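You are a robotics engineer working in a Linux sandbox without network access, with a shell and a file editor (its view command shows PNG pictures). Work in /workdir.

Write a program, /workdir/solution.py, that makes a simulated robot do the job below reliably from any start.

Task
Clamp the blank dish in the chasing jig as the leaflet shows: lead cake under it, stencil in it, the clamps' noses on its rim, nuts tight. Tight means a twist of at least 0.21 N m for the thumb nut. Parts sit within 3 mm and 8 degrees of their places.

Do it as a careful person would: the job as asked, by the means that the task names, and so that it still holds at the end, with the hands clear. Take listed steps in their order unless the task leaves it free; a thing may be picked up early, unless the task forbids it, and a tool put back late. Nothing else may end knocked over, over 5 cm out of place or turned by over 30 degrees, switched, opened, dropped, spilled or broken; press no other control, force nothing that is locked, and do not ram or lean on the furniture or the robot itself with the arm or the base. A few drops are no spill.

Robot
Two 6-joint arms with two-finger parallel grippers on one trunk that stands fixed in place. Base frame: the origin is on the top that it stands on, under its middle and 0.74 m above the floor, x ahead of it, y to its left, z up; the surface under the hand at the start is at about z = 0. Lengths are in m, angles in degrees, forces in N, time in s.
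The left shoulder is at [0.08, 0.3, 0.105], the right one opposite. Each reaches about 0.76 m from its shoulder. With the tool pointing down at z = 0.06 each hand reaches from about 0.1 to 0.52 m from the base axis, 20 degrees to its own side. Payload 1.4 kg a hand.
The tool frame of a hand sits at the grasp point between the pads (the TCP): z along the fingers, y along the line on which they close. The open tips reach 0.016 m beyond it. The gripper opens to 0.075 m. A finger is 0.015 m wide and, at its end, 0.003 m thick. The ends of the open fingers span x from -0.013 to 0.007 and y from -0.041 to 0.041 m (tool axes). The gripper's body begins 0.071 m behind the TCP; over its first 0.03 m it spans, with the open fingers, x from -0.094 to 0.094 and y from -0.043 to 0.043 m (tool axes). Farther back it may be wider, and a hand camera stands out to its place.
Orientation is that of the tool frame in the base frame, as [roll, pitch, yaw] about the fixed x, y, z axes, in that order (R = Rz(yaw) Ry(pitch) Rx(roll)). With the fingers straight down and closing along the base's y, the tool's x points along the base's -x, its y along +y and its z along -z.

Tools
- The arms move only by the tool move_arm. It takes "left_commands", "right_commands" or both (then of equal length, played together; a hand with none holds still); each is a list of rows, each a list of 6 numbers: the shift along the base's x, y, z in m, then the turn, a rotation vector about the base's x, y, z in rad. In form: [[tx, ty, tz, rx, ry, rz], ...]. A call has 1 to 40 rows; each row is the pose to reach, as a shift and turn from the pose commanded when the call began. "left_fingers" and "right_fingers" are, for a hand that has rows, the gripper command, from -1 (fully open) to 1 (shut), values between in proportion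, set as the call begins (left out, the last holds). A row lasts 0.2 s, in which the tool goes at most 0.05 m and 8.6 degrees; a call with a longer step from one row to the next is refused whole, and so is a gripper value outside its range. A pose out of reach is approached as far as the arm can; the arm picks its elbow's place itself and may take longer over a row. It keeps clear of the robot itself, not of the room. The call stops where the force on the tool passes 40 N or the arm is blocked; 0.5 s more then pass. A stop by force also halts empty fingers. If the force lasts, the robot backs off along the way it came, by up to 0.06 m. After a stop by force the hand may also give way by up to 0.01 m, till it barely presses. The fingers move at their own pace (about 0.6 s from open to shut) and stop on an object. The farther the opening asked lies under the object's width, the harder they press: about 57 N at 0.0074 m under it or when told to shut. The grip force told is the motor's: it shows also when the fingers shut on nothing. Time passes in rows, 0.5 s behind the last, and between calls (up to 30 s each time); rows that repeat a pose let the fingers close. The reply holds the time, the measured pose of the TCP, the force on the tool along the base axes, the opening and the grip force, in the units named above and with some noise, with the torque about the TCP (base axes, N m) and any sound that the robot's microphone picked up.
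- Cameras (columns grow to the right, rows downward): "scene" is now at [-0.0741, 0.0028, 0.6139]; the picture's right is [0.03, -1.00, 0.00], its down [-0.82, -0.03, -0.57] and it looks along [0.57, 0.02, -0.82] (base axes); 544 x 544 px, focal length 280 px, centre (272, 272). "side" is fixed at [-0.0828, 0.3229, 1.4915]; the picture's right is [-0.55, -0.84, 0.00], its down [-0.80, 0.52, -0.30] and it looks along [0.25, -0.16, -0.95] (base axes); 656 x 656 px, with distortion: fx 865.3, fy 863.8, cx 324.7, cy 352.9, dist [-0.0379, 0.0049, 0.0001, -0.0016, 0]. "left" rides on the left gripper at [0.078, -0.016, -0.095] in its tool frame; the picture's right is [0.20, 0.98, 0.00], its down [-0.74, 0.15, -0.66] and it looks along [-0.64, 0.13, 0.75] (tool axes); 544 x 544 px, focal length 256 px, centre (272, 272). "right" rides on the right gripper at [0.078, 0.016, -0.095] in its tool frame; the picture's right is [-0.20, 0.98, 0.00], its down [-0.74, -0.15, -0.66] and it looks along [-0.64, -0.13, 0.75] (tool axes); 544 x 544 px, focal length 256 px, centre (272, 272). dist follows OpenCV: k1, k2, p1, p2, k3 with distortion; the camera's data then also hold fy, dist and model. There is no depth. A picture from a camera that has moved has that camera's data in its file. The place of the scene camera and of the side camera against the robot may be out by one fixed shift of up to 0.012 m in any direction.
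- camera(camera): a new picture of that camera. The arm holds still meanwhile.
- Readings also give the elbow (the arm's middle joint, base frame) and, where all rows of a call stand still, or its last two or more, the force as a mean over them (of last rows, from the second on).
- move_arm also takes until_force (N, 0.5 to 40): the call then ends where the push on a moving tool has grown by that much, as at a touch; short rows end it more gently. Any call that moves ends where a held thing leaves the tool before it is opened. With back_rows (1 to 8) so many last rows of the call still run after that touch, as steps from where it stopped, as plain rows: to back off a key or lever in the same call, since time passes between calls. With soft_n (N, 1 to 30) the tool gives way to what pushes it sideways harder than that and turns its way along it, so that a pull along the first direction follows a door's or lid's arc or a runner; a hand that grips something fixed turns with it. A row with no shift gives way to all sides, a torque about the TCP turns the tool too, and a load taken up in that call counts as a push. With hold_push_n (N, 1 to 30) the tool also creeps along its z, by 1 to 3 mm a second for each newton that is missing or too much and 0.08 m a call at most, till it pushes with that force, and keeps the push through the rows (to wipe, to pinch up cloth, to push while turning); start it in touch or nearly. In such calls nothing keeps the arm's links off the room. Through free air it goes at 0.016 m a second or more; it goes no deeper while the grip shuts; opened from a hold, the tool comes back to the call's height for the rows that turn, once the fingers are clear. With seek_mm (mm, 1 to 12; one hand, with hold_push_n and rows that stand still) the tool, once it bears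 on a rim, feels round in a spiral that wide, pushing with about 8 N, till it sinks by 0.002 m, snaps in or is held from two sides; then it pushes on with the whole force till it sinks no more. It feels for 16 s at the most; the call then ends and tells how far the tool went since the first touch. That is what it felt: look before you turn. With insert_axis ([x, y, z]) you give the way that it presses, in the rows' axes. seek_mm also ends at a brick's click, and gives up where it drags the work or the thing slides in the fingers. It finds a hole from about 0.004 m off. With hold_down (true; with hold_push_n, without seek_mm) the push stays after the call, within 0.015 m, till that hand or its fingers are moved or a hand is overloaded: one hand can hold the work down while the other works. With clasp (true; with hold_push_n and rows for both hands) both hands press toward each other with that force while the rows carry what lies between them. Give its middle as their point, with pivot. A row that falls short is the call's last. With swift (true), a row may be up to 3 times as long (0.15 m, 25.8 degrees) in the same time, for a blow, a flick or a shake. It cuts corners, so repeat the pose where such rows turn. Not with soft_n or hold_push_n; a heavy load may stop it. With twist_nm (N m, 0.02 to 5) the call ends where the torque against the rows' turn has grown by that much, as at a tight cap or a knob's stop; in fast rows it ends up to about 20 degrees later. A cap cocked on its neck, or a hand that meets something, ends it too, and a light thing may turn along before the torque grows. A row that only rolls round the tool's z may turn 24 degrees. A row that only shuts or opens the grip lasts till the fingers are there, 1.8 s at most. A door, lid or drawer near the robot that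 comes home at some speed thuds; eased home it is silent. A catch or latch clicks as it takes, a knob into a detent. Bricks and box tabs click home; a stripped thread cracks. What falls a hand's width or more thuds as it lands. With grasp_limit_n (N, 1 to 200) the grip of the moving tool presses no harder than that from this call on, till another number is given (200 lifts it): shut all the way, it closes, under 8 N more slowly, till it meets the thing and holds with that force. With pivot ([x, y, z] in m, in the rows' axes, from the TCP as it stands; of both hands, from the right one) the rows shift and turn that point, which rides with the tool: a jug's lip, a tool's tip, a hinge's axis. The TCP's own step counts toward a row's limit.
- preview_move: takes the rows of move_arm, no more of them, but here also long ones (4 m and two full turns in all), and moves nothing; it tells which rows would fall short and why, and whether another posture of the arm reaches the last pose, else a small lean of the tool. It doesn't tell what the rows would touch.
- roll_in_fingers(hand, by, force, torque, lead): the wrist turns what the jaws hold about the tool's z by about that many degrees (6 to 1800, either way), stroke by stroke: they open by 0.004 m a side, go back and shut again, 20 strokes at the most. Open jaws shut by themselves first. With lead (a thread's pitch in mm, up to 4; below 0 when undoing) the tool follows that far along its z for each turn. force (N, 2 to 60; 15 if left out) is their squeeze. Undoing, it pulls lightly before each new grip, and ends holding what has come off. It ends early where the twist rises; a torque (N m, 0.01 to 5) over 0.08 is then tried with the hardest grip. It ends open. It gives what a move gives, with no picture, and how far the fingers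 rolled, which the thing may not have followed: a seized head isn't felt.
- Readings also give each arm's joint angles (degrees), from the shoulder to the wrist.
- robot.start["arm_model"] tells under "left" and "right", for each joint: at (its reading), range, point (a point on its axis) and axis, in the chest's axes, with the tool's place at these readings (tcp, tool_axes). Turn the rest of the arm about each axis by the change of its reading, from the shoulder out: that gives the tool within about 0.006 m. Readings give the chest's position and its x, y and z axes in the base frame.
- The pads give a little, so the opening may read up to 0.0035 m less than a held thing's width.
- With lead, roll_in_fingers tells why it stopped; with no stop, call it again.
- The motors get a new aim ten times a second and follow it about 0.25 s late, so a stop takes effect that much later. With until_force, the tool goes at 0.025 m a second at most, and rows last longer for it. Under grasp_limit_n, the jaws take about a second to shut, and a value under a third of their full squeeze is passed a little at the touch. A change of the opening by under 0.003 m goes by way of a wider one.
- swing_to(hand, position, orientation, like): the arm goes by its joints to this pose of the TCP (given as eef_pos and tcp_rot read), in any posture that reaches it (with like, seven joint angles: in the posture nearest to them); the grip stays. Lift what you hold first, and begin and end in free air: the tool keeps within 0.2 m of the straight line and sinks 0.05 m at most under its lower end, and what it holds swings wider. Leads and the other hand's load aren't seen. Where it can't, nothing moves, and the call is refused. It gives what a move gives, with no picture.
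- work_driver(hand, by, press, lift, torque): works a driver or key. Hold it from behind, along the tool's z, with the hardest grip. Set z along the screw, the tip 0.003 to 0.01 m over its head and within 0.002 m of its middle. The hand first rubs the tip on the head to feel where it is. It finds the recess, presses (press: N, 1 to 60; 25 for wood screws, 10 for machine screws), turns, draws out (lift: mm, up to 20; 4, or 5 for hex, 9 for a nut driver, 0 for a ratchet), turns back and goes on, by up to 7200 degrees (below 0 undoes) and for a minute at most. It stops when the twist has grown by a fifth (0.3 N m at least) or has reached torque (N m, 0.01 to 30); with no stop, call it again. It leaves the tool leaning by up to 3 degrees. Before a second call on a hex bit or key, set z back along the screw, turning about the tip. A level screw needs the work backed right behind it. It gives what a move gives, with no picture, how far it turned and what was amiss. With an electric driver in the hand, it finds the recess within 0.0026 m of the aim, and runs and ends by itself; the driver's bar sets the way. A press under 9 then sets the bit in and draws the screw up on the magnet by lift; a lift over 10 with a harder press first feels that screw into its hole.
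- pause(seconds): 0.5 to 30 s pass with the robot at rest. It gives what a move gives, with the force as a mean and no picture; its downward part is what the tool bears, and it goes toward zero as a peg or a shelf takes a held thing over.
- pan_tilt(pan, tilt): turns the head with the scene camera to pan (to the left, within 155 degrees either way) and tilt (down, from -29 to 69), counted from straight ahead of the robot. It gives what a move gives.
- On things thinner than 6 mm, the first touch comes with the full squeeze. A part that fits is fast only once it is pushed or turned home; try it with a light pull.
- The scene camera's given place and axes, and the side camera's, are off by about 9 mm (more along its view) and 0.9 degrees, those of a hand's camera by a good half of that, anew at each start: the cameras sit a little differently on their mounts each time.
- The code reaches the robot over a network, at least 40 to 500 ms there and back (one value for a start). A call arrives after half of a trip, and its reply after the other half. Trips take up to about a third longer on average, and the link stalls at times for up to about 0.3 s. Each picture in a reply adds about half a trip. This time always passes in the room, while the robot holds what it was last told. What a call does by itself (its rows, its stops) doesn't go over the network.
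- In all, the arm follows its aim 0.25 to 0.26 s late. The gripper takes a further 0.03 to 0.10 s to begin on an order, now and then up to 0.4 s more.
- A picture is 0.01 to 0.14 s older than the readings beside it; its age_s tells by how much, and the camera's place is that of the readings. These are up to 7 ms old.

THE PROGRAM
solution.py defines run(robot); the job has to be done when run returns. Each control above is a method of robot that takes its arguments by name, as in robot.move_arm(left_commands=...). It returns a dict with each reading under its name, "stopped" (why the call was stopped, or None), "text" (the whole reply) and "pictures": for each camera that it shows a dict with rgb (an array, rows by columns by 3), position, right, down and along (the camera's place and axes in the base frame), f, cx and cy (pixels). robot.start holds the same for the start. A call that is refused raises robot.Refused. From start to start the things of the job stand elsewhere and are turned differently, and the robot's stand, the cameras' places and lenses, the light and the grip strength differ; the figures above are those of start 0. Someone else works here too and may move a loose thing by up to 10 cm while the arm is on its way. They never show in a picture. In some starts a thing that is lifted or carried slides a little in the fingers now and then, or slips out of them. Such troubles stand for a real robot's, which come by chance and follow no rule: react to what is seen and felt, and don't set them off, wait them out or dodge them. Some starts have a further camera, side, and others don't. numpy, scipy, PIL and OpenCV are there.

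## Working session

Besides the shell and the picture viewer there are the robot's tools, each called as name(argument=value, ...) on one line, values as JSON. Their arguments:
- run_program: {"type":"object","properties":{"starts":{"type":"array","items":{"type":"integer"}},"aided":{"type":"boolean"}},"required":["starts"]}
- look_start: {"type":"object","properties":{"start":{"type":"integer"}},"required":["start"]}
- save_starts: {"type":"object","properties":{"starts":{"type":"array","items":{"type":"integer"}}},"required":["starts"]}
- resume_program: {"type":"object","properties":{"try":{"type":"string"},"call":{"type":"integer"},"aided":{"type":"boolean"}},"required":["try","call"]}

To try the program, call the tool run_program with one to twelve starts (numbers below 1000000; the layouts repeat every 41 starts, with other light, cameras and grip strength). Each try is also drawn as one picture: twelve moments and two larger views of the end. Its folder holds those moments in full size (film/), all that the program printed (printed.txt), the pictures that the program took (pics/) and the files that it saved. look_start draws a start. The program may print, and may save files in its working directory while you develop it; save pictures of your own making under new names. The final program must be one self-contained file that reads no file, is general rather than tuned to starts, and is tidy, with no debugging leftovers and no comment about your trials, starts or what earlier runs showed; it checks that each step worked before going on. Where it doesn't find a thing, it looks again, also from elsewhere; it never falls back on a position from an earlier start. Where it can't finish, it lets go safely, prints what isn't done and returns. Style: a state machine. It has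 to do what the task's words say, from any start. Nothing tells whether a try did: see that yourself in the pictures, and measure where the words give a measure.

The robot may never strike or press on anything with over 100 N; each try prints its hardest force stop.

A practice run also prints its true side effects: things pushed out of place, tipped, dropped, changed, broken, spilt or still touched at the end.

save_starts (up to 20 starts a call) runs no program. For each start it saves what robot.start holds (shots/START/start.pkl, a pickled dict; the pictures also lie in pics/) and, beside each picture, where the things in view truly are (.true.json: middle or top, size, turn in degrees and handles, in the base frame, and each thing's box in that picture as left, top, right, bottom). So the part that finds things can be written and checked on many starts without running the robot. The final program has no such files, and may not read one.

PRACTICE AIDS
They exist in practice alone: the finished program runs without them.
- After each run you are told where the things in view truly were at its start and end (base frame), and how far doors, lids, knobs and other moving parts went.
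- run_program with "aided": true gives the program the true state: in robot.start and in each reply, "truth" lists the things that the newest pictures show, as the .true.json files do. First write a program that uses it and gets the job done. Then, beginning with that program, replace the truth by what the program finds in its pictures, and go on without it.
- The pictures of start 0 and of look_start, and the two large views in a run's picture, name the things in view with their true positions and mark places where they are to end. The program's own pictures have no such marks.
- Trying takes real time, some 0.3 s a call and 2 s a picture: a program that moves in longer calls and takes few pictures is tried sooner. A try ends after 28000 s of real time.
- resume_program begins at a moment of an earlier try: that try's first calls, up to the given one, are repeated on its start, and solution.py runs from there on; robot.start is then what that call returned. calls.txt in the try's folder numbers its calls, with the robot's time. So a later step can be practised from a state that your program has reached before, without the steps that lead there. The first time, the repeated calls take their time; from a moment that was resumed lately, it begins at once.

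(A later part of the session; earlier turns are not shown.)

```bash
cd /workdir && cat src/d_arm.py src/e_calib.py exp/head.py exp/doc.py
```

```text
# ---------------------------------------------------------------- arms

SIDES = {'left': 1.0, 'right': -1.0}
SHOULDER, UPPER_ARM, FOREARM, WRIST = 0.02, 0.264, np.hypot(0.06, 0.245), 0.074
BEND = np.arctan2(0.06, 0.245)
TOOL = np.array([0.044, 0.0, 0.1663])
LOWEST = np.array([-148, -88, 17, -88, -88, -118]) * DEG
HIGHEST = np.array([148, 118, 175, 88, 88, 118]) * DEG
MOUNTS = {'left': twist([0.0779, -0.0162, -0.095, -0.5998, -0.48814, 1.30365]),
          'right': twist([0.0779, 0.0162, -0.095, -0.51513, -0.63265, 1.68977])}
STIFFNESS = np.array([80.0, 80.0, 80.0, 10.0, 10.0, 10.0])
FRICTION = np.array([0.4, 1.0, 0.85, 0.75, 0.65, 0.6]) * DEG
LEVERS = np.array([0.4, 0.4, 0.35, 0.25, 0.18, 0.1])
TUCKED, AT_EASE = np.array([[-32, 106, 80, 0, 0], [10, 75, 80, 0, 0]]) * DEG
FULL_OPENING = 75 * MM
GRIPPER_ROW = 385


def base_of(name):
    return np.array([0.06, 0.3 * SIDES[name], 0.105])


def link_frames(name, q):
    """Frames at the shoulder, the elbow, the forearm's end, the wrist and the TCP."""
    swing = frame(base_of(name), rz(q[..., 0]))
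    shoulder = swing @ frame((SHOULDER, 0, 0), ry(q[..., 1]))
    elbow = shoulder @ frame((0, 0, UPPER_ARM), ry(q[..., 2]))
    forearm = elbow @ frame((-0.06, 0, 0.245), ry(q[..., 3]))
    wrist = forearm @ frame((0, 0, WRIST), rx(q[..., 4]) @ rz(q[..., 5]))
    return shoulder, elbow, forearm, wrist, wrist @ frame(TOOL)


def forward(name, q):
    return link_frames(name, q)[-1]


def inverse(name, pose):
    """The joints for a pose or an array of poses; beyond its reach the arm is stretched out."""
    x, y, z = np.moveaxis(apply(pose, -TOOL) - base_of(name), -1, 0)
    swing = np.arctan2(y, x)
    axes = rz(-swing) @ pose[..., :3, :3]
    pitch = np.arctan2(axes[..., 0, 2], axes[..., 2, 2]) % (2 * np.pi)
    out, up = np.hypot(x, y) - SHOULDER - WRIST * np.sin(pitch), z - WRIST * np.cos(pitch)
    cosine = np.clip((out * out + up * up - UPPER_ARM ** 2 - FOREARM ** 2) / (2 * UPPER_ARM * FOREARM), -1, 1)
    elbow = np.arccos(cosine)
    shoulder = np.arctan2(out, up) - np.arctan2(FOREARM * np.sin(elbow), UPPER_ARM + FOREARM * cosine)
    return np.stack([swing, shoulder, elbow + BEND, pitch - shoulder - elbow - BEND,
                     np.arcsin(np.clip(-axes[..., 1, 2], -1, 1)), np.arctan2(axes[..., 1, 0], axes[..., 1, 1])], -1)


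def droop(q):
    """How far the links' weight bends the joints beyond what their motors read."""
    pitch = q[..., 1:4].sum(-1)
    upper, fore, hand = np.sin([q[..., 1], q[..., 1] + q[..., 2] - BEND, pitch])
    return np.stack([0 * hand, 0.4 * upper + 0.23 * fore, 0.39 * fore + 0.1 * hand, 0.72 * hand,
                     0.54 * np.sin(q[..., 4]) * np.cos(pitch), 0 * hand], -1) * DEG


def usable(q, margin=3 * DEG):
    """Whether joints are within their ranges, with the wrist clear of the base's axis."""
    out = SHOULDER + UPPER_ARM * np.sin(q[..., 1]) + FOREARM * np.sin(q[..., 1] + q[..., 2] - BEND) \
        + WRIST * np.sin(q[..., 1:4].sum(-1))
    return np.all((q > LOWEST + margin) & (q < HIGHEST - margin), -1) & (out > 50 * MM)


def balls_along(a, b, radius, count):
    return np.c_[np.linspace(a, b, count), np.broadcast_to(radius, count)] * MM


@lru_cache(None)
def hand_balls(name, opening_mm):
    """Balls (x, y, z, radius) that fill the fingers, the gripper's body and the camera."""
    side, balls = SIDES[name], []
    for z in (13, 8, 2, -5, -13, -23, -34, -47, -60):
        front, back, inner, outer = (np.interp(-z, -FINGER[:, 0], column) for column in FINGER.T[1:])
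        radius, count = (outer - inner) / 2, 3 + int((front - back) / 15)
        for y in np.array([1, -1]) * (opening_mm / 2 + inner + radius):
            balls.append(balls_along((front - radius, y, z), (back + radius, y, z), radius, count))
    for y in (-22, 22):
        balls.append(balls_along((-72, y, -88), (-16, y, -88), 24, 3))
    balls.append(balls_along((-44, 0, -112), (-44, 0, -140), 42, 2))
    balls.append(balls_along((10, -8 * side, -118), (62, -14 * side, -108), 14, 3))
    balls.append(balls_along((82, -17 * side, -100), (82, -17 * side, -100), 19, 1))
    return np.vstack(balls)


LINK_BALLS = (balls_along((0, 0, 160), (0, 0, 264), np.array([38, 42, 45, 50]), 4),
              balls_along((-60, 0, 20), (-60, 0, 245), np.array([48, 44, 38, 38, 38, 42]), 6),
              balls_along((0, 0, 74), (-55, 0, 74), 40, 2))


def arm_balls(name, q, hand):
    """Centres and radii of the balls that fill an arm, the hand's first."""
    shoulder, elbow, forearm, _, tool = link_frames(name, q)
    groups = list(zip((tool, shoulder, elbow, forearm), (hand, *LINK_BALLS)))
    return (np.concatenate([apply(pose, balls[:, :3]) for pose, balls in groups], -2),
            np.concatenate([balls[:, 3] for _, balls in groups]))


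class Link:
    """Passes calls to the robot and keeps the newest readings."""

    def __init__(self, robot):
        self.robot = robot
        self.readings = robot.start
        self.log = [('start', {}, robot.start, None)]  #DEV

    def call(self, control, **arguments):
        try:
            reply = getattr(self.robot, control)(**arguments)
        except self.robot.Refused as refusal:
            raise Trouble(f'{control} was refused: {refusal}') from None
        if 'left_eef_pos' in reply:
            self.readings = reply
        self.log.append((control, arguments, {k: v for k, v in reply.items() if k != 'pictures'}, {k: {a: b for a, b in v.items() if a != 'rgb'} for k, v in reply.get('pictures', {}).items()}))  #DEV
        return reply

    def picture(self, camera):
        return self.call('camera', camera=camera)['pictures'][camera]

    def scene(self, pan, tilt):
        self.call('pan_tilt', pan=float(np.clip(pan / DEG, -150, 150)), tilt=float(np.clip(tilt / DEG, 0, 68)))
        view = View(self.picture('scene'))
        view.index = len(self.log) - 1  #DEV
        VIEWS.append(dict(index=view.index, name='scene', pose=view.pose, t=self.readings['t']))  #DEV
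        return view


class Arm:
    """One arm with its hand camera.

    Joints are counted as the motors read them. Poses are true ones: the readings with the
    joints' offsets and the base's shift and tilt, all measured with the camera. Commands lead
    the wanted joints by the lag that friction causes, which is learnt on the way.
    """

    def __init__(self, link, name):
        self.link, self.name = link, name
        self.errors = np.zeros(11)
        self.mount = MOUNTS[name]
        self.band, self.bias, self.load = FRICTION.copy(), np.zeros(6), None
        self.home = self.aim = self.joints
        self.aim_known, self.barred = True, []
        self.mount_quality = 0.0
        self.measure_mount(link.readings.get('pictures', {}).get(name) or link.picture(name))

    @property
    def reading(self):
        readings = self.link.readings
        axes = Rotation.from_euler('xyz', readings[self.name + '_tcp_rot'], degrees=True).as_matrix()
        return frame(readings[self.name + '_eef_pos'], axes)

    @property
    def joints(self):
        return inverse(self.name, self.reading)

    @property
    def width(self):
        return max(self.link.readings[self.name + '_gripper_width'], 0.0)

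    @property
    def pose(self):
        return self.pose_at(self.joints)

    def stand(self, errors):
        base = frame(base_of(self.name))
        return base @ twist(np.r_[errors[6:], 0]) @ inv(base)

    def offsets(self, q, errors):
        return errors[:6] + droop(q) - droop(self.home)

    def pose_at(self, q, errors=None):
        errors = self.errors if errors is None else errors
        return self.stand(errors) @ forward(self.name, q + self.offsets(q, errors))

    def joints_for(self, pose):
        q = inverse(self.name, inv(self.stand(self.errors)) @ pose)
        return q - self.offsets(q - self.offsets(q, self.errors), self.errors)

    def need(self, pose):
        q = self.joints_for(pose)
        if not usable(q, 0.3 * DEG):
            raise Trouble(f'the {self.name} arm does not reach {np.round(pose[:3, 3], 3)}')
        return q

    def send(self, aims, opening=None, stride=35 * MM, turn=8 * DEG, rest=2, **options):
        """Takes the command through the given joints."""
        path = [self.aim]
        for aim in aims:
            start, aim = path[-1], np.clip(aim, LOWEST, HIGHEST)
            for count in itertools.count(1):
                steps = [start + (aim - start) * k / count for k in range(count + 1)]
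                poses = [forward(self.name, q) for q in steps]
                moves = np.array([untwist(inv(a) @ b) for a, b in zip(poses, poses[1:])])
                if np.linalg.norm(moves[:, :3], axis=1).max() <= stride \
                        and np.linalg.norm(moves[:, 3:], axis=1).max() <= turn:
                    break
            path += steps[1:]
        path = path[1:] + [path[-1]] * rest
        if opening is not None:
            options[self.name + '_fingers'] = float(np.clip(1 - 2 * opening / FULL_OPENING, -1, 1))
        while path:
            origin, poses = forward(self.name, self.aim), forward(self.name, np.array(path[:40]))
            rows = np.c_[poses[:, :3, 3] - origin[:3, 3], turn_of(poses[:, :3, :3] @ origin[:3, :3].T)]
            rows = list(itertools.takewhile(lambda row: np.linalg.norm(row[3:]) < 170 * DEG, rows.tolist()))
            reply = self.link.call('move_arm', **{self.name + '_commands': rows}, **options)
            short = re.search(r'out of reach.*?row (\d+)', reply['text'])
            if reply['stopped'] or short:
                self.aim, self.aim_known = self.joints + self.sag(self.joints), False
                if short and len(path) > 1:
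                    row = int(short[1]) - 1
                    self.barred.append(path[row])
                    self.send(path[max(row - 4, 0):row][:1], rest=1) if row else None
                raise Trouble(f"the {self.name} arm stopped: {reply['stopped'] or 'out of reach'}")
            self.aim, path = path[len(rows) - 1], path[len(rows):]

    def sag(self, q):
        """How far the command has to lead the joints for the hand to stay there without friction."""
        if self.load is None:
            return self.bias
        force, point = self.load
        places = apply(self.pose_at(q + 1e-5 * np.eye(7, 6)), point)
        return self.bias - (places[:6] - places[6]) @ force / 1e-5 / STIFFNESS

    def recover_aim(self):
        """In free air, sets the command to a known pose again after a stop has changed it."""
        if self.aim_known:
            return
        aim = np.clip(self.joints + self.sag(self.joints), LOWEST + DEG, HIGHEST - DEG)
        pose = forward(self.name, aim)
        with contextlib.suppress(Trouble):
            self.link.call('swing_to', hand=self.name, position=pose[:3, 3].tolist(),
                           orientation=Rotation.from_matrix(pose[:3, :3]).as_euler('xyz', degrees=True).tolist(),
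                           like=list(self.link.readings[self.name + '_joint angles']))
            self.aim, self.aim_known = aim, True

    def follow(self, goals, free=True, least=0.15 * DEG, extra=0.0, **options):
        """Takes the joints through the goals, each led by its friction in the way it turns."""
        here = start = self.joints
        sense, aims = np.zeros(6), []
        for goal in goals:
            moving = np.abs(goal - here) > least
            way = np.sign(goal - here) * moving
            if np.any(way != sense):
                aims.append(here + self.sag(here) + way * self.band)
            start, here, sense = here, np.where(moving, goal, here), way
            aims.append(here + self.sag(here) + sense * (self.band + extra))
        self.send(aims, **options)
        if free:
            reached = self.joints
            surplus = self.aim - reached - self.sag(reached) - sense * self.band
            surplus = np.clip(surplus, -0.6 * DEG, 0.6 * DEG) * ((reached - start) * sense > 0.1 * DEG)
            self.bias = self.bias + 0.45 * surplus
            self.band = np.clip(self.band + 0.25 * sense * surplus, 0.4 * FRICTION, 2.2 * FRICTION)

    def glide(self, pose, stride=15 * MM, **options):
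        """Goes to the pose in a straight line."""
        start = self.pose
        count = int(np.linalg.norm(pose[:3, 3] - start[:3, 3]) / (20 * MM)) + 1
        goals = [self.need(between(start, pose, k / count)) for k in range(1, count + 1)]
        self.follow(goals, stride=stride, **options)

    def settle(self, pose, point=(0, 0, 0), within=0.6 * MM, upright=2.5 * MM, rounds=14, free=True):
        """Brings a point that rides with the tool exactly over its place, at last by the wrist alone."""
        goal, place, extra = self.need(pose), apply(pose, point), np.zeros(6)
        for attempt in range(rounds):
            here = self.joints
            miss = place - apply(self.pose, point)
            turn = turn_of(pose[:3, :3] @ self.pose[:3, :3].T)
            step = np.where(np.abs(goal - here) > np.array([0.35, 0.5, 0.4, 9, 9, 9]) * DEG, goal - here, 0)
            if abs(miss[2]) > upright:
                step[1:3] = (goal - here)[1:3]
            print('      settle', attempt, np.round(miss * 1e3, 1), np.round(turn / DEG, 1), np.round((goal - here) / DEG, 2)) if VERBOSE > 1 else None  #DEV
            if attempt > rounds // 2:
                step[:] = 0
            if not step.any() and np.linalg.norm(miss[:2]) < within and abs(turn[2]) < 1.0 * DEG:
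                break
            step[3:] = self.wrist_step(here + step, pose, point)
            step *= np.abs(step) > np.array([0.1, 0.1, 0.1, 0.07, 0.1, 0.5]) * DEG
            self.follow([here + step], free, least=1e-6, extra=extra, stride=5 * MM, rest=1)
            extra = (extra + 0.15 * DEG) * (step != 0) * (np.abs(self.joints - here) < 0.07 * DEG)
        print('    settled', attempt, np.round((place - apply(self.pose, point)) * 1e3, 1), np.round(turn / DEG, 1)) if VERBOSE > 0 else None  #DEV
        return np.linalg.norm((place - apply(self.pose, point))[:2]) < 2 * within

    def dipped(self, q, depth):
        """The joints with the hand lowered by the shoulder alone, which leaves the others' friction at rest."""
        radius = np.linalg.norm((self.pose_at(q)[:3, 3] - base_of(self.name))[:2]) - SHOULDER
        return q + np.eye(6)[1] * depth / radius

    def wrist_step(self, q, pose, point):
        """The turn of the wrist's joints that brings the point over its place and keeps the heading."""
        def miss(joints):
            now = self.pose_at(joints)
            return np.r_[(apply(pose, point) - apply(now, point))[:2], 0.03 * turn_of(pose[:3, :3] @ now[:3, :3].T)]

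        rates = np.array([miss(q) - miss(q + step) for step in 1e-5 * np.eye(6)[3:]]).T / 1e-5
        return np.linalg.lstsq(rates, miss(q), rcond=None)[0]

    def set_fingers(self, opening, **options):
        self.send([], opening, rest=4, **options)

    def look(self):
        """A picture of the hand camera, with the gripper masked out."""
        picture = self.link.picture(self.name)
        if self.mount_quality < 0.85 and self.width > 0.9 * FULL_OPENING:
            self.measure_mount(picture)
        view = View(picture, self.pose @ self.mount)
        view.joints, view.tool = self.joints, self.pose
        view.blocked[GRIPPER_ROW:] = True
        view.screens = fingers_shape(self.width).moved(view.tool).solids
        view.fingers = [apply(view.tool, np.vstack(pair)) for side in (1, -1)
                        for pair in itertools.pairwise(finger_sections(self.width, side))]
        view.index = len(self.link.log) - 1  #DEV
        VIEWS.append(dict(index=view.index, name=self.name, joints=view.joints, pose=view.pose, mount=self.mount, width=self.width, errors=self.errors.copy(), t=self.link.readings['t']))  #DEV
        return view

    def measure_mount(self, picture):
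        """Finds how the camera sits on the hand from how it sees the fingers."""
        view = View(picture, np.eye(4))
        view.blocked[GRIPPER_ROW:] = True
        shape, nominal = fingers_shape(self.width), inv(MOUNTS[self.name])
        spread = (5 * MM,) * 3 + (0.25 * DEG,) * 3
        for x, y in itertools.product((-4 * MM, 0, 4 * MM), repeat=2):
            fit = view.fit(shape, nominal @ frame((x, y, 0)), spread, (10, 6, 4, 3, 2, 2), nominal)
            if fit.quality > self.mount_quality:
                self.mount, self.mount_quality = inv(fit.pose), fit.quality


# ---------------------------------------------------------------- calibration

class Calibration:
    """Solves for the jig's pose and the arms' errors from views of the jig."""

    # Per arm: the joints' offsets and the base's shift. For both: the tilt of the bases, which give to the arms' weight.
    ERROR_SPREAD = np.r_[np.repeat((0.2, 3.5), 3) * DEG, 20 * MM, 20 * MM, 6 * MM]
    TILT, TILT_SPREAD = np.array([[0, -0.75], [0.25, 0.4]]) * DEG

    def __init__(self, arms, jig):
        self.arms, self.sightings = arms, []
        self.guess = np.array([jig[0, 3], jig[1, 3], yaw_of(jig)])
        self.state = np.r_[self.guess, self.TILT, np.zeros(18)]

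    @property
    def jig(self):
        return flat(*self.state[:3])

    def add(self, arm, view, fit):
        floor = np.diag(np.array([0.4 * MM] * 3 + [0.15 * DEG] * 3) ** 2)
        covariance = np.linalg.inv(fit.weight + 1e-3 * np.eye(6)) + floor
        self.sightings.append((arm, view.joints, inv(view.pose) @ fit.pose,
                               np.linalg.cholesky(np.linalg.inv(covariance)).T))
        self.state = least_squares(self.misfit, self.state, loss='soft_l1', f_scale=2.0, x_scale='jac', max_nfev=15).x
        for each, errors in self.errors(self.state).items():
            each.errors = errors

    def errors(self, x):
        return {arm: np.r_[own, x[3:5]] for arm, own in zip(self.arms, x[5:].reshape(-1, 9))}

    def misfit(self, x):
        jig, errors = flat(*x[:3]), self.errors(x)
        terms = [(x[:3] - self.guess) / [15 * MM, 15 * MM, 3 * DEG], (x[3:5] - self.TILT) / self.TILT_SPREAD]
        for arm in self.arms:
            slip = (arm.pose_at(arm.home, errors[arm]) - forward(arm.name, arm.home))[:3, 3]
            terms += [errors[arm][:9] / self.ERROR_SPREAD, slip / (3 * MM)]
        for arm, q, seen, weight in self.sightings:
            terms.append(weight @ untwist(inv(arm.pose_at(q, errors[arm]) @ arm.mount @ seen) @ jig))
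        return np.concatenate(terms)




import pickle
VERBOSE = 0
SHORT = False
MOST_SECONDS = 1500 if SHORT else 2700
VIEWS, TORQUES, STATES = [], [], []
UNITS = np.r_[[1e3] * 3, [1 / DEG] * 3]
NAMES = {'lead cake': 'cake', 'blank dish': 'dish', 'scale stencil': 'stencil', 'strap clamp': 'clamp', 'thumb nut': 'nut'}
np.set_printoptions(precision=2, suppress=True, linewidth=200)
LOG = []
def wrap(a, period=2 * np.pi): return (a + period / 2) % period - period / 2
def show(T): return '%s %s' % (np.round(T[:3, 3] * 1e3, 1), np.round(Rotation.from_matrix(T[:3, :3]).as_euler('xyz', degrees=True), 1))
def note(job, *what):
    LOG.append('%d t%.0f ' % (len(job.link.log) - 1, job.link.readings['t']) + ' '.join(map(str, what)))
    if len(what) == 1 and isinstance(what[0], str):
        w = job.world
        STATES.append(dict(n=len(job.link.log) - 1, state=what[0], jig=w.jig, leaflet=w.leaflet, step=job.step, parts=[dict(p.__dict__, failures=len(p.failures)) for p in w.parts], hold=job.hold, arm=job.arm and job.arm.name, parking={a.name: q for a, q in w.parking.items()}, arms={a.name: {k: copy.copy(v) for k, v in a.__dict__.items() if k != 'link'} for a in job.arms}, scene_error=job.scene_error))
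def off_truth(job, kind, pose):
    t = [t for t in job.link.log[-1][2].get('truth', []) if NAMES.get(t['name']) == kind]
    if not t: return ''
    c = apply(pose, (-0.45 * MM * (kind == 'clamp'), 0, HEIGHTS[kind] / 2))
    t = min(t, key=lambda t: np.linalg.norm(t['centre'] - c))
    return 'off %s yaw %.0f tilt %s' % (np.round((c - t['centre']) * 1e3, 1), wrap(yaw_of(pose) - (t['yaw'] + 180) * DEG) / DEG * (kind == 'clamp'), t['tilt'])
_print = print
def print(*a):
    LOG.append('>> ' + ' '.join(map(str, a))); _print(*a)
def dump(job):
    open('notes.txt', 'w').write('\n'.join(LOG) + '\n')
    pickle.dump(dict(log=job.link.log, views=VIEWS, states=STATES), open('log.pkl', 'wb'))
def truth_of(job, kind, pose):
    t = [t for t in job.link.log[-1][2].get('truth', []) if NAMES.get(t['name']) == kind]
    if not t: return ''
    t = min(t, key=lambda t: np.linalg.norm(t['centre'] - pose[:3, 3]))
    return 'true %s tilt %s' % (np.round(apply(inv(job.world.jig), np.array(t['centre'])) * 1e3, 1), t['tilt'])
def inventory(job):
    return ' '.join('%s(%.0f,%.0f q%.2f)' % (p.kind[:2], *p.pose[:2, 3] / MM, p.quality) for p in sorted(job.world.parts, key=lambda p: p.kind) if p.seat is None)
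"""Clamps the blank dish in the chasing jig: cake, dish, stencil, three clamps, three thumb nuts.

The class Job at the end is the state machine. Before it come the geometry, the arms, the shapes
of the things and how they are found in pictures, the obstacles, and the planning of grips.
"""
```

```bash
cd /workdir && cat exp/xtip.py; cat tools/ed.py; sed -n 1,80p tools/an.py; cat tools/t15.py; sed -n 240,268p src/j_job.py
```

```text
_choose = Job.choose
def x_choose(self):
    """Tips clamps and nuts on purpose, then lets the program right them."""
    world = self.world
    self.todo = getattr(self, 'todo', ['clamp', 'nut', 'clamp', 'nut', 'clamp', 'nut'])
    self.tries = getattr(self, 'tries', 0)
    part = getattr(self, 'victim', None)
    if part is not None:
        self.link.picture(self.arm.name)
        print('truth', [(t['name'], t['centre'], t['tilt']) for t in self.link.log[-1][2].get('truth', []) if NAMES.get(t['name']) == part.kind and np.linalg.norm(np.array(t['centre'])[:2] - part.pose[:2, 3]) < 0.08], 'known', part in world.parts, 'tipped', part.tipped, [round(f.quality, 2) for f in world.last])
        near = [p for p in world.loose(part.kind) if apart(p.pose, part.pose) < 0.1]
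        self.tries += 1
        if near and self.tries < 5:
            part = self.part = self.victim = min(near, key=lambda p: apart(p.pose, part.pose))
            if part.tipped or part.distance > 0.3 or part.quality < 1:
                self.plan = self.plan_for(part)
                if self.plan.arm: return self.x_approach
                print('no plan')
    self.victim, self.tries = None, 0
    if not self.todo or self.exhausted: return self.finish
    kind = self.todo.pop(0); self.step = 3 if kind == 'clamp' else 6
    grips = [grip_at(site, lean) for site in GRIP_SITES[kind][-2:] for lean in (-40, -33)]
    best = (np.inf,)
    for p in world.loose(kind):
        for arm in self.arms:
            poses = alike(kind, resting(p.pose)); c = holding_costs(arm, grips, poses, world.blocks(p, arm))
            i, j = np.unravel_index(c.argmin(), c.shape)
            if c.min() < best[0] and p.quality > 0.7: best = (c.min(), p, arm, grips[i], poses[j] @ grips[i].tool)
    if len(best) == 1: print('no grip for', kind); return self.choose
    _, part, arm, grip, tool = best
    self.part, self.arm, self.plan = part, arm, Plan(0, arm, grip, tool, None)
    turn = inv(resting(part.pose)) @ tool
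    self.travel(arm, arm.need(backed(tool, HOVER)), FULL_OPENING)
    if not world.relocate(arm.look(), arm, part, 35 * MM): return self.choose
    self.plan = self.plan._replace(tool=resting(part.pose) @ turn)
    self.grasp()
    axis = np.cross(UP, grip.tool[:3, 2] * [1, 1, 0]); axis = unit(axis)
    rolled = frame(axes=cv2.Rodrigues(axis * 75 * DEG)[0]); centre = HEIGHTS[kind] / 2 * UP
    rolled = frame((19 if kind == 'nut' else 16) * MM * UP) @ rolled @ frame(-centre)
    g = grip._replace(tool=rolled @ grip.tool)
    spots = relay_spots(world, part); spots = spots[gaps(world.blocks(part), spots[:, :3, 3]) > 0.07]
    c = holding_costs(arm, [g], spots[:, None] @ TURNS, None)[0] + RANDOM.uniform(0, 2, (len(spots), len(TURNS)))
    for k in np.argsort(c.ravel())[:200]:
        i, j = np.unravel_index(k, c.shape); spot = spots[i] @ TURNS[j]
        if np.isfinite(holding_costs(arm, [g], spot[None], world.blocks(part, arm))[0, 0]): break
    tool = spot @ g.tool
    self.travel(arm, arm.need(backed(tool, HOVER)))
    arm.glide(tool, 6 * MM, free=False)
    arm.load = self.hold = None
    arm.set_fingers(FULL_OPENING)
    arm.glide(backed(tool, HOVER))
    part.pose = self.victim_pose = spot; world.upset.add(kind); self.victim = part
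    return self.retrieve
def x_approach(self):
    state = self.approach()
    return self.choose if state == self.grasp else state
x_choose.__name__ = 'choose'
Job.choose, Job.x_approach = x_choose, x_approach
def sub(f, a, b, n=1):
    f = '/workdir/src/' + f
    s = open(f).read(); assert s.count(a) >= 1, (f, a); open(f, 'w').write(s.replace(a, b) if n == 0 else s.replace(a, b, n))
def span(f, a, b, new):
    f = '/workdir/src/' + f
    s = open(f).read(); i = s.index(a); j = s.index(b, i) if b else len(s); open(f, 'w').write(s[:i] + new + s[j:])
import sys, glob, pickle, types
def load_src(pattern='src/[a-z]_*.py'):
    m = types.ModuleType('S'); src = ''.join(open(f).read() for f in sorted(glob.glob('/workdir/' + pattern)))
    exec(compile('VERBOSE=False\nVIEWS=[]\n' + src, 'S', 'exec'), m.__dict__); return m
S = load_src(); globals().update({k: v for k, v in S.__dict__.items() if not k.startswith('__')})
np.set_printoptions(precision=2, suppress=True, linewidth=220)
def rpose(r, h): return frame(r[h + '_eef_pos'], Rotation.from_euler('xyz', r[h + '_tcp_rot'], degrees=True).as_matrix())
def jac(h, q):
    T = forward(h, q); J = np.zeros((6, 6))
    for i in range(6):
        U = forward(h, q + 1e-6 * np.eye(6)[i]); J[:3, i] = (U - T)[:3, 3] / 1e-6; J[3:, i] = turn_of(U[:3, :3] @ T[:3, :3].T) / 1e-6
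    return J
def moves(log, h):
    aim = rpose(log[0][2], h); q = inverse(h, aim); out = []
    for i, (c, a, r, p) in enumerate(log):
        if c == 'swing_to' and a['hand'] == h: aim = frame(a['position'], Rotation.from_euler('xyz', a['orientation'], degrees=True).as_matrix())
        elif c == 'move_arm' and h + '_commands' in a:
            x = np.array(a[h + '_commands'][-1]); aim = frame(aim[:3, 3] + x[:3], Rotation.from_rotvec(x[3:]).as_matrix() @ aim[:3, :3])
        else: continue
        q1 = inverse(h, rpose(r, h))
        out.append(dict(i=i, aim=inverse(h, aim), q=q1, dq=q1 - q, tau=jac(h, q1).T @ np.r_[r[h + '_contact_force'], r[h + '_torque']], r=r, a=a)); q = q1
    return out
from montage import montage
def getview(run, D, index):
    v = [v for v in D['views'] if v['index'] == index][0]
    pic = dict(D['log'][index][3][v['name']]); pic['rgb'] = cv2.imread(picfile(run, D, index))[..., ::-1].copy()
    view = View(pic, v['pose']); view.blocked[385:] = True; view.tool = v['pose'] @ inv(v['mount']); view.joints = v['joints']; view.name = v['name']
    view.screens = fingers_shape(v['width']).moved(view.tool).solids; view.truth = D['log'][index][2].get('truth'); view.width = v['width']; view.index = index
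    return view
def draw(view, items=(), z=2, roi=None):
    im = cv2.resize(np.ascontiguousarray(view.rgb[..., ::-1]), None, fx=z, fy=z, interpolation=cv2.INTER_CUBIC)
    for shape, pose, col in items:
        for u, v in view.edges(shape, pose)[1]: cv2.circle(im, (int(((u + 0.5) * z - 0.5) * 16), int(((v + 0.5) * z - 0.5) * 16)), 14, col, -1, cv2.LINE_AA, 4)
    if roi is not None:
        u, v, s = map(int, roi); im = np.pad(im, ((s * z, s * z), (s * z, s * z), (0, 0)))[max(v, 0) * z:(max(v, 0) + 2 * s) * z, max(u, 0) * z:(max(u, 0) + 2 * s) * z]
    return np.ascontiguousarray(im)

def picfile(run, D, index):
    name = D['log'][index][1]['camera']; calls = [i for i, l in enumerate(D['log']) if l[0] == 'camera' and l[1]['camera'] == name]
    files = sorted(glob.glob(f'{run}/pics/*_{name}.png'), key=lambda f: int(f.split('/')[-1].split('_')[0]))
    return files[len(files) - len(calls) + calls.index(index)]
def loadrun(run): return pickle.load(open(run + '/log.pkl', 'rb'))

NAMES={'lead cake':'cake','blank dish':'dish','scale stencil':'stencil','strap clamp':'clamp','thumb nut':'nut'}
class FakeArm(Arm):
    def __init__(s,name,r=None):
        s.name=name; s.errors=np.zeros(11); s.mount=MOUNTS[name]; s.barred=[]; s.home=np.array([0.5,25,78,76,0,0])*DEG; s.q=np.r_[70*DEG*SIDES[name],TUCKED] if r is None else inverse(name, rpose(r,name))
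    joints=property(lambda s:s.q)
def readings_at(D, index):
    return next(l[2] for l in D['log'][index::-1] if 'left_eef_pos' in l[2])
def world_at(D, index, st=None):
    st = st or [s for s in D['states'] if s['n']<=index][-1]
    arms=[FakeArm(n, readings_at(D,index)) for n in SIDES]
    for a in arms: a.errors = np.r_[st['arms'][a.name]['errors'],0,0][:11]; a.home=st['arms'][a.name]['home']
    w=World(arms); w.jig, w.leaflet = st['jig'], st['leaflet']
    return w, st
def sceneview(run, D, index, error=np.eye(4)):
    pic = dict(D['log'][index][3]['scene']); pic['rgb'] = cv2.imread(picfile(run, D, index))[..., ::-1].copy()
    v = View(pic); v.pose = error @ v.pose; v.index = index
    return v
def true_parts(D, index=None):
    out=[]
    for l in (D['log'] if index is None else D['log'][index:index+1]):
        for t in l[2].get('truth', []):
            if t['name'] in NAMES and not any(k==NAMES[t['name']] and np.linalg.norm(p[:2,3]-t['centre'][:2])<0.01 for k,p in out):
                out.append((NAMES[t['name']], flat(*t['centre'][:2], (t['yaw']+180)*DEG)))
    return out

def full_world(D, index):
    w, st = world_at(D, index)
    w.parking = {a: st['parking'][a.name] for a in w.arms}
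    for a in w.arms: a.mount = st['arms'][a.name]['mount']
    for d in st['parts']:
        p = Part.__new__(Part); p.__dict__.update(d); p.failures=[]; w.parts.append(p)
    return w, st
def handview(run, D, index):
    v = getview(run, D, index)
    v.fingers = [apply(v.tool, np.vstack(pair)) for side in (1, -1) for pair in itertools.pairwise(finger_sections(v.width, side))]
    return v
def show(T): return '%s %s' % (np.round(T[:3, 3] * 1e3, 1), np.round(Rotation.from_matrix(T[:3, :3]).as_euler('xyz', degrees=True), 1))
import sys; sys.path.insert(0,'tools')
from an import *
import time
NAMES={'lead cake':'cake','blank dish':'dish','scale stencil':'stencil','strap clamp':'clamp','thumb nut':'nut'}
L=pickle.load(open('v/layouts.pkl','rb'))
class FA(Arm):
    def __init__(s,name): s.name=name; s.errors=np.zeros(11); s.home=np.array([0.5,25,78,76,0,0])*DEG; s.mount=MOUNTS[name]; s.barred=[]; s.q=np.r_[120*DEG*SIDES[name],AT_EASE]
    joints=property(lambda s:s.q)
def lean_of(g): return round(np.arcsin(np.linalg.norm(g.tool[:2,2]))/DEG*np.sign(-g.tool[2,0]))
def world_of(st):
    arms=[FA(n) for n in SIDES]; w=World(arms); w.jig=L[st]['J']; t=L[st]['leaf']; w.leaflet=flat(*t['centre'][:2],(t['yaw']+90)*DEG) if t['centre'][0] else w.jig@flat(0.3,0)
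    w.parts=[Part(NAMES[t['name']],NO_FIT._replace(pose=flat(*t['centre'][:2],(t['yaw']+180)*DEG)),0.3) for t in L[st]['things'] if t['name'] in NAMES]
    return w
if __name__=='__main__':
  for st in map(int,sys.argv[1:]):
    w=world_of(st); out=[]; t0=time.time()
    for i,seat in enumerate(SEATS):
        goal=w.jig@seat.pose; c=w.loose(seat.kind)
        if not c: out.append('?'); w.parts.append(Part(seat.kind,NO_FIT._replace(pose=goal),0)); w.parts[-1].seat=i; continue
        plan,part=min(((plan_move(w,p,goal),p) for p in c),key=lambda x:x[0].cost)
        if plan.cost>35:
            d=plan_drag(w,part); out.append('(DRAG %.0f vs %.0f)'%(d.cost,plan.cost))
        if plan.arm is None: out.append('NONE-%s%s'%(seat.kind,np.round(part.pose[:2,3],2)))
        else:
            o='%s:%s%d/%.0f'%(seat.kind[:2],plan.arm.name[0],lean_of(plan.grip),plan.cost)
            if plan.spot is not None:
                part.pose=plan.spot; part.relays+=1; p2=plan_move(w,part,goal); o+='>%s%d%s'%(p2.arm.name[0],lean_of(p2.grip),'' if p2.spot is None else '!!')
            out.append(o)
        part.pose=goal; part.seat=i
        if seat.kind=='nut':
            try: s=plan_stroke(w,part,goal[:3,3]-UP*MM); out.append('[%s%d %d]'%(s.arm.name[0],lean_of(s.grip),7.5*len(s.turns)-7.5))
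            except Trouble: out.append('NOSTROKE')
    print(st,*out,'%.0fs'%(time.time()-t0),flush=True)
        part.relays += 1
        tool = self.target @ inv(self.hold)
        arm.glide(backed(tool, 8 * MM), 10 * MM)
        arm.glide(raised(tool, -3 * MM), 4 * MM, free=False)
        self.release(tool)
        self.world.relocate(arm.look(), arm, part, 15 * MM)
        return self.choose

    def insert(self):
        """Lines the part up with its seat as one picture shows both, and lowers it."""
        arm, part, kind, jig = self.arm, self.part, self.part.kind, self.world.jig
        seat, entry = inv(jig) @ self.target, ENTRIES[kind]
        for attempt in range(6):
            view = arm.look()
            jig = self.measure_jig(view, jig)
            self.measure_hold(view, jig)
            sight = unit((part.pose - view.pose)[:3, 3] * [1, 1, 0])
            tool = shifted(jig @ seat @ inv(self.hold), FEELS[part.misses % len(FEELS)] @ [sight, np.cross(UP, sight)])
            poised = arm.pose_at(arm.dipped(arm.need(raised(tool, entry)), min(-5 * MM, entry - 7 * MM)))
            miss = apply(poised, self.hold[:3, 3]) - part.pose[:3, 3]
            note(self, 'miss', np.round(miss / MM, 1))  #DEV
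            within = (0.8 if kind == 'nut' or attempt < 3 else 1.3) * MM
            if attempt == 5 or (np.linalg.norm(miss[:2]) < within and abs(miss[2]) < 4 * MM):
                break
            if miss[2] < -10 * MM:
                arm.glide(raised(poised, 3 * MM), 8 * MM)
            arm.settle(poised, self.hold[:3, 3], 0.5 * MM if attempt else 1.5 * MM)
        if np.linalg.norm(miss[:2]) > 3 * MM:
            raise Trouble(f'the {kind} does not come to stand over its seat')
```

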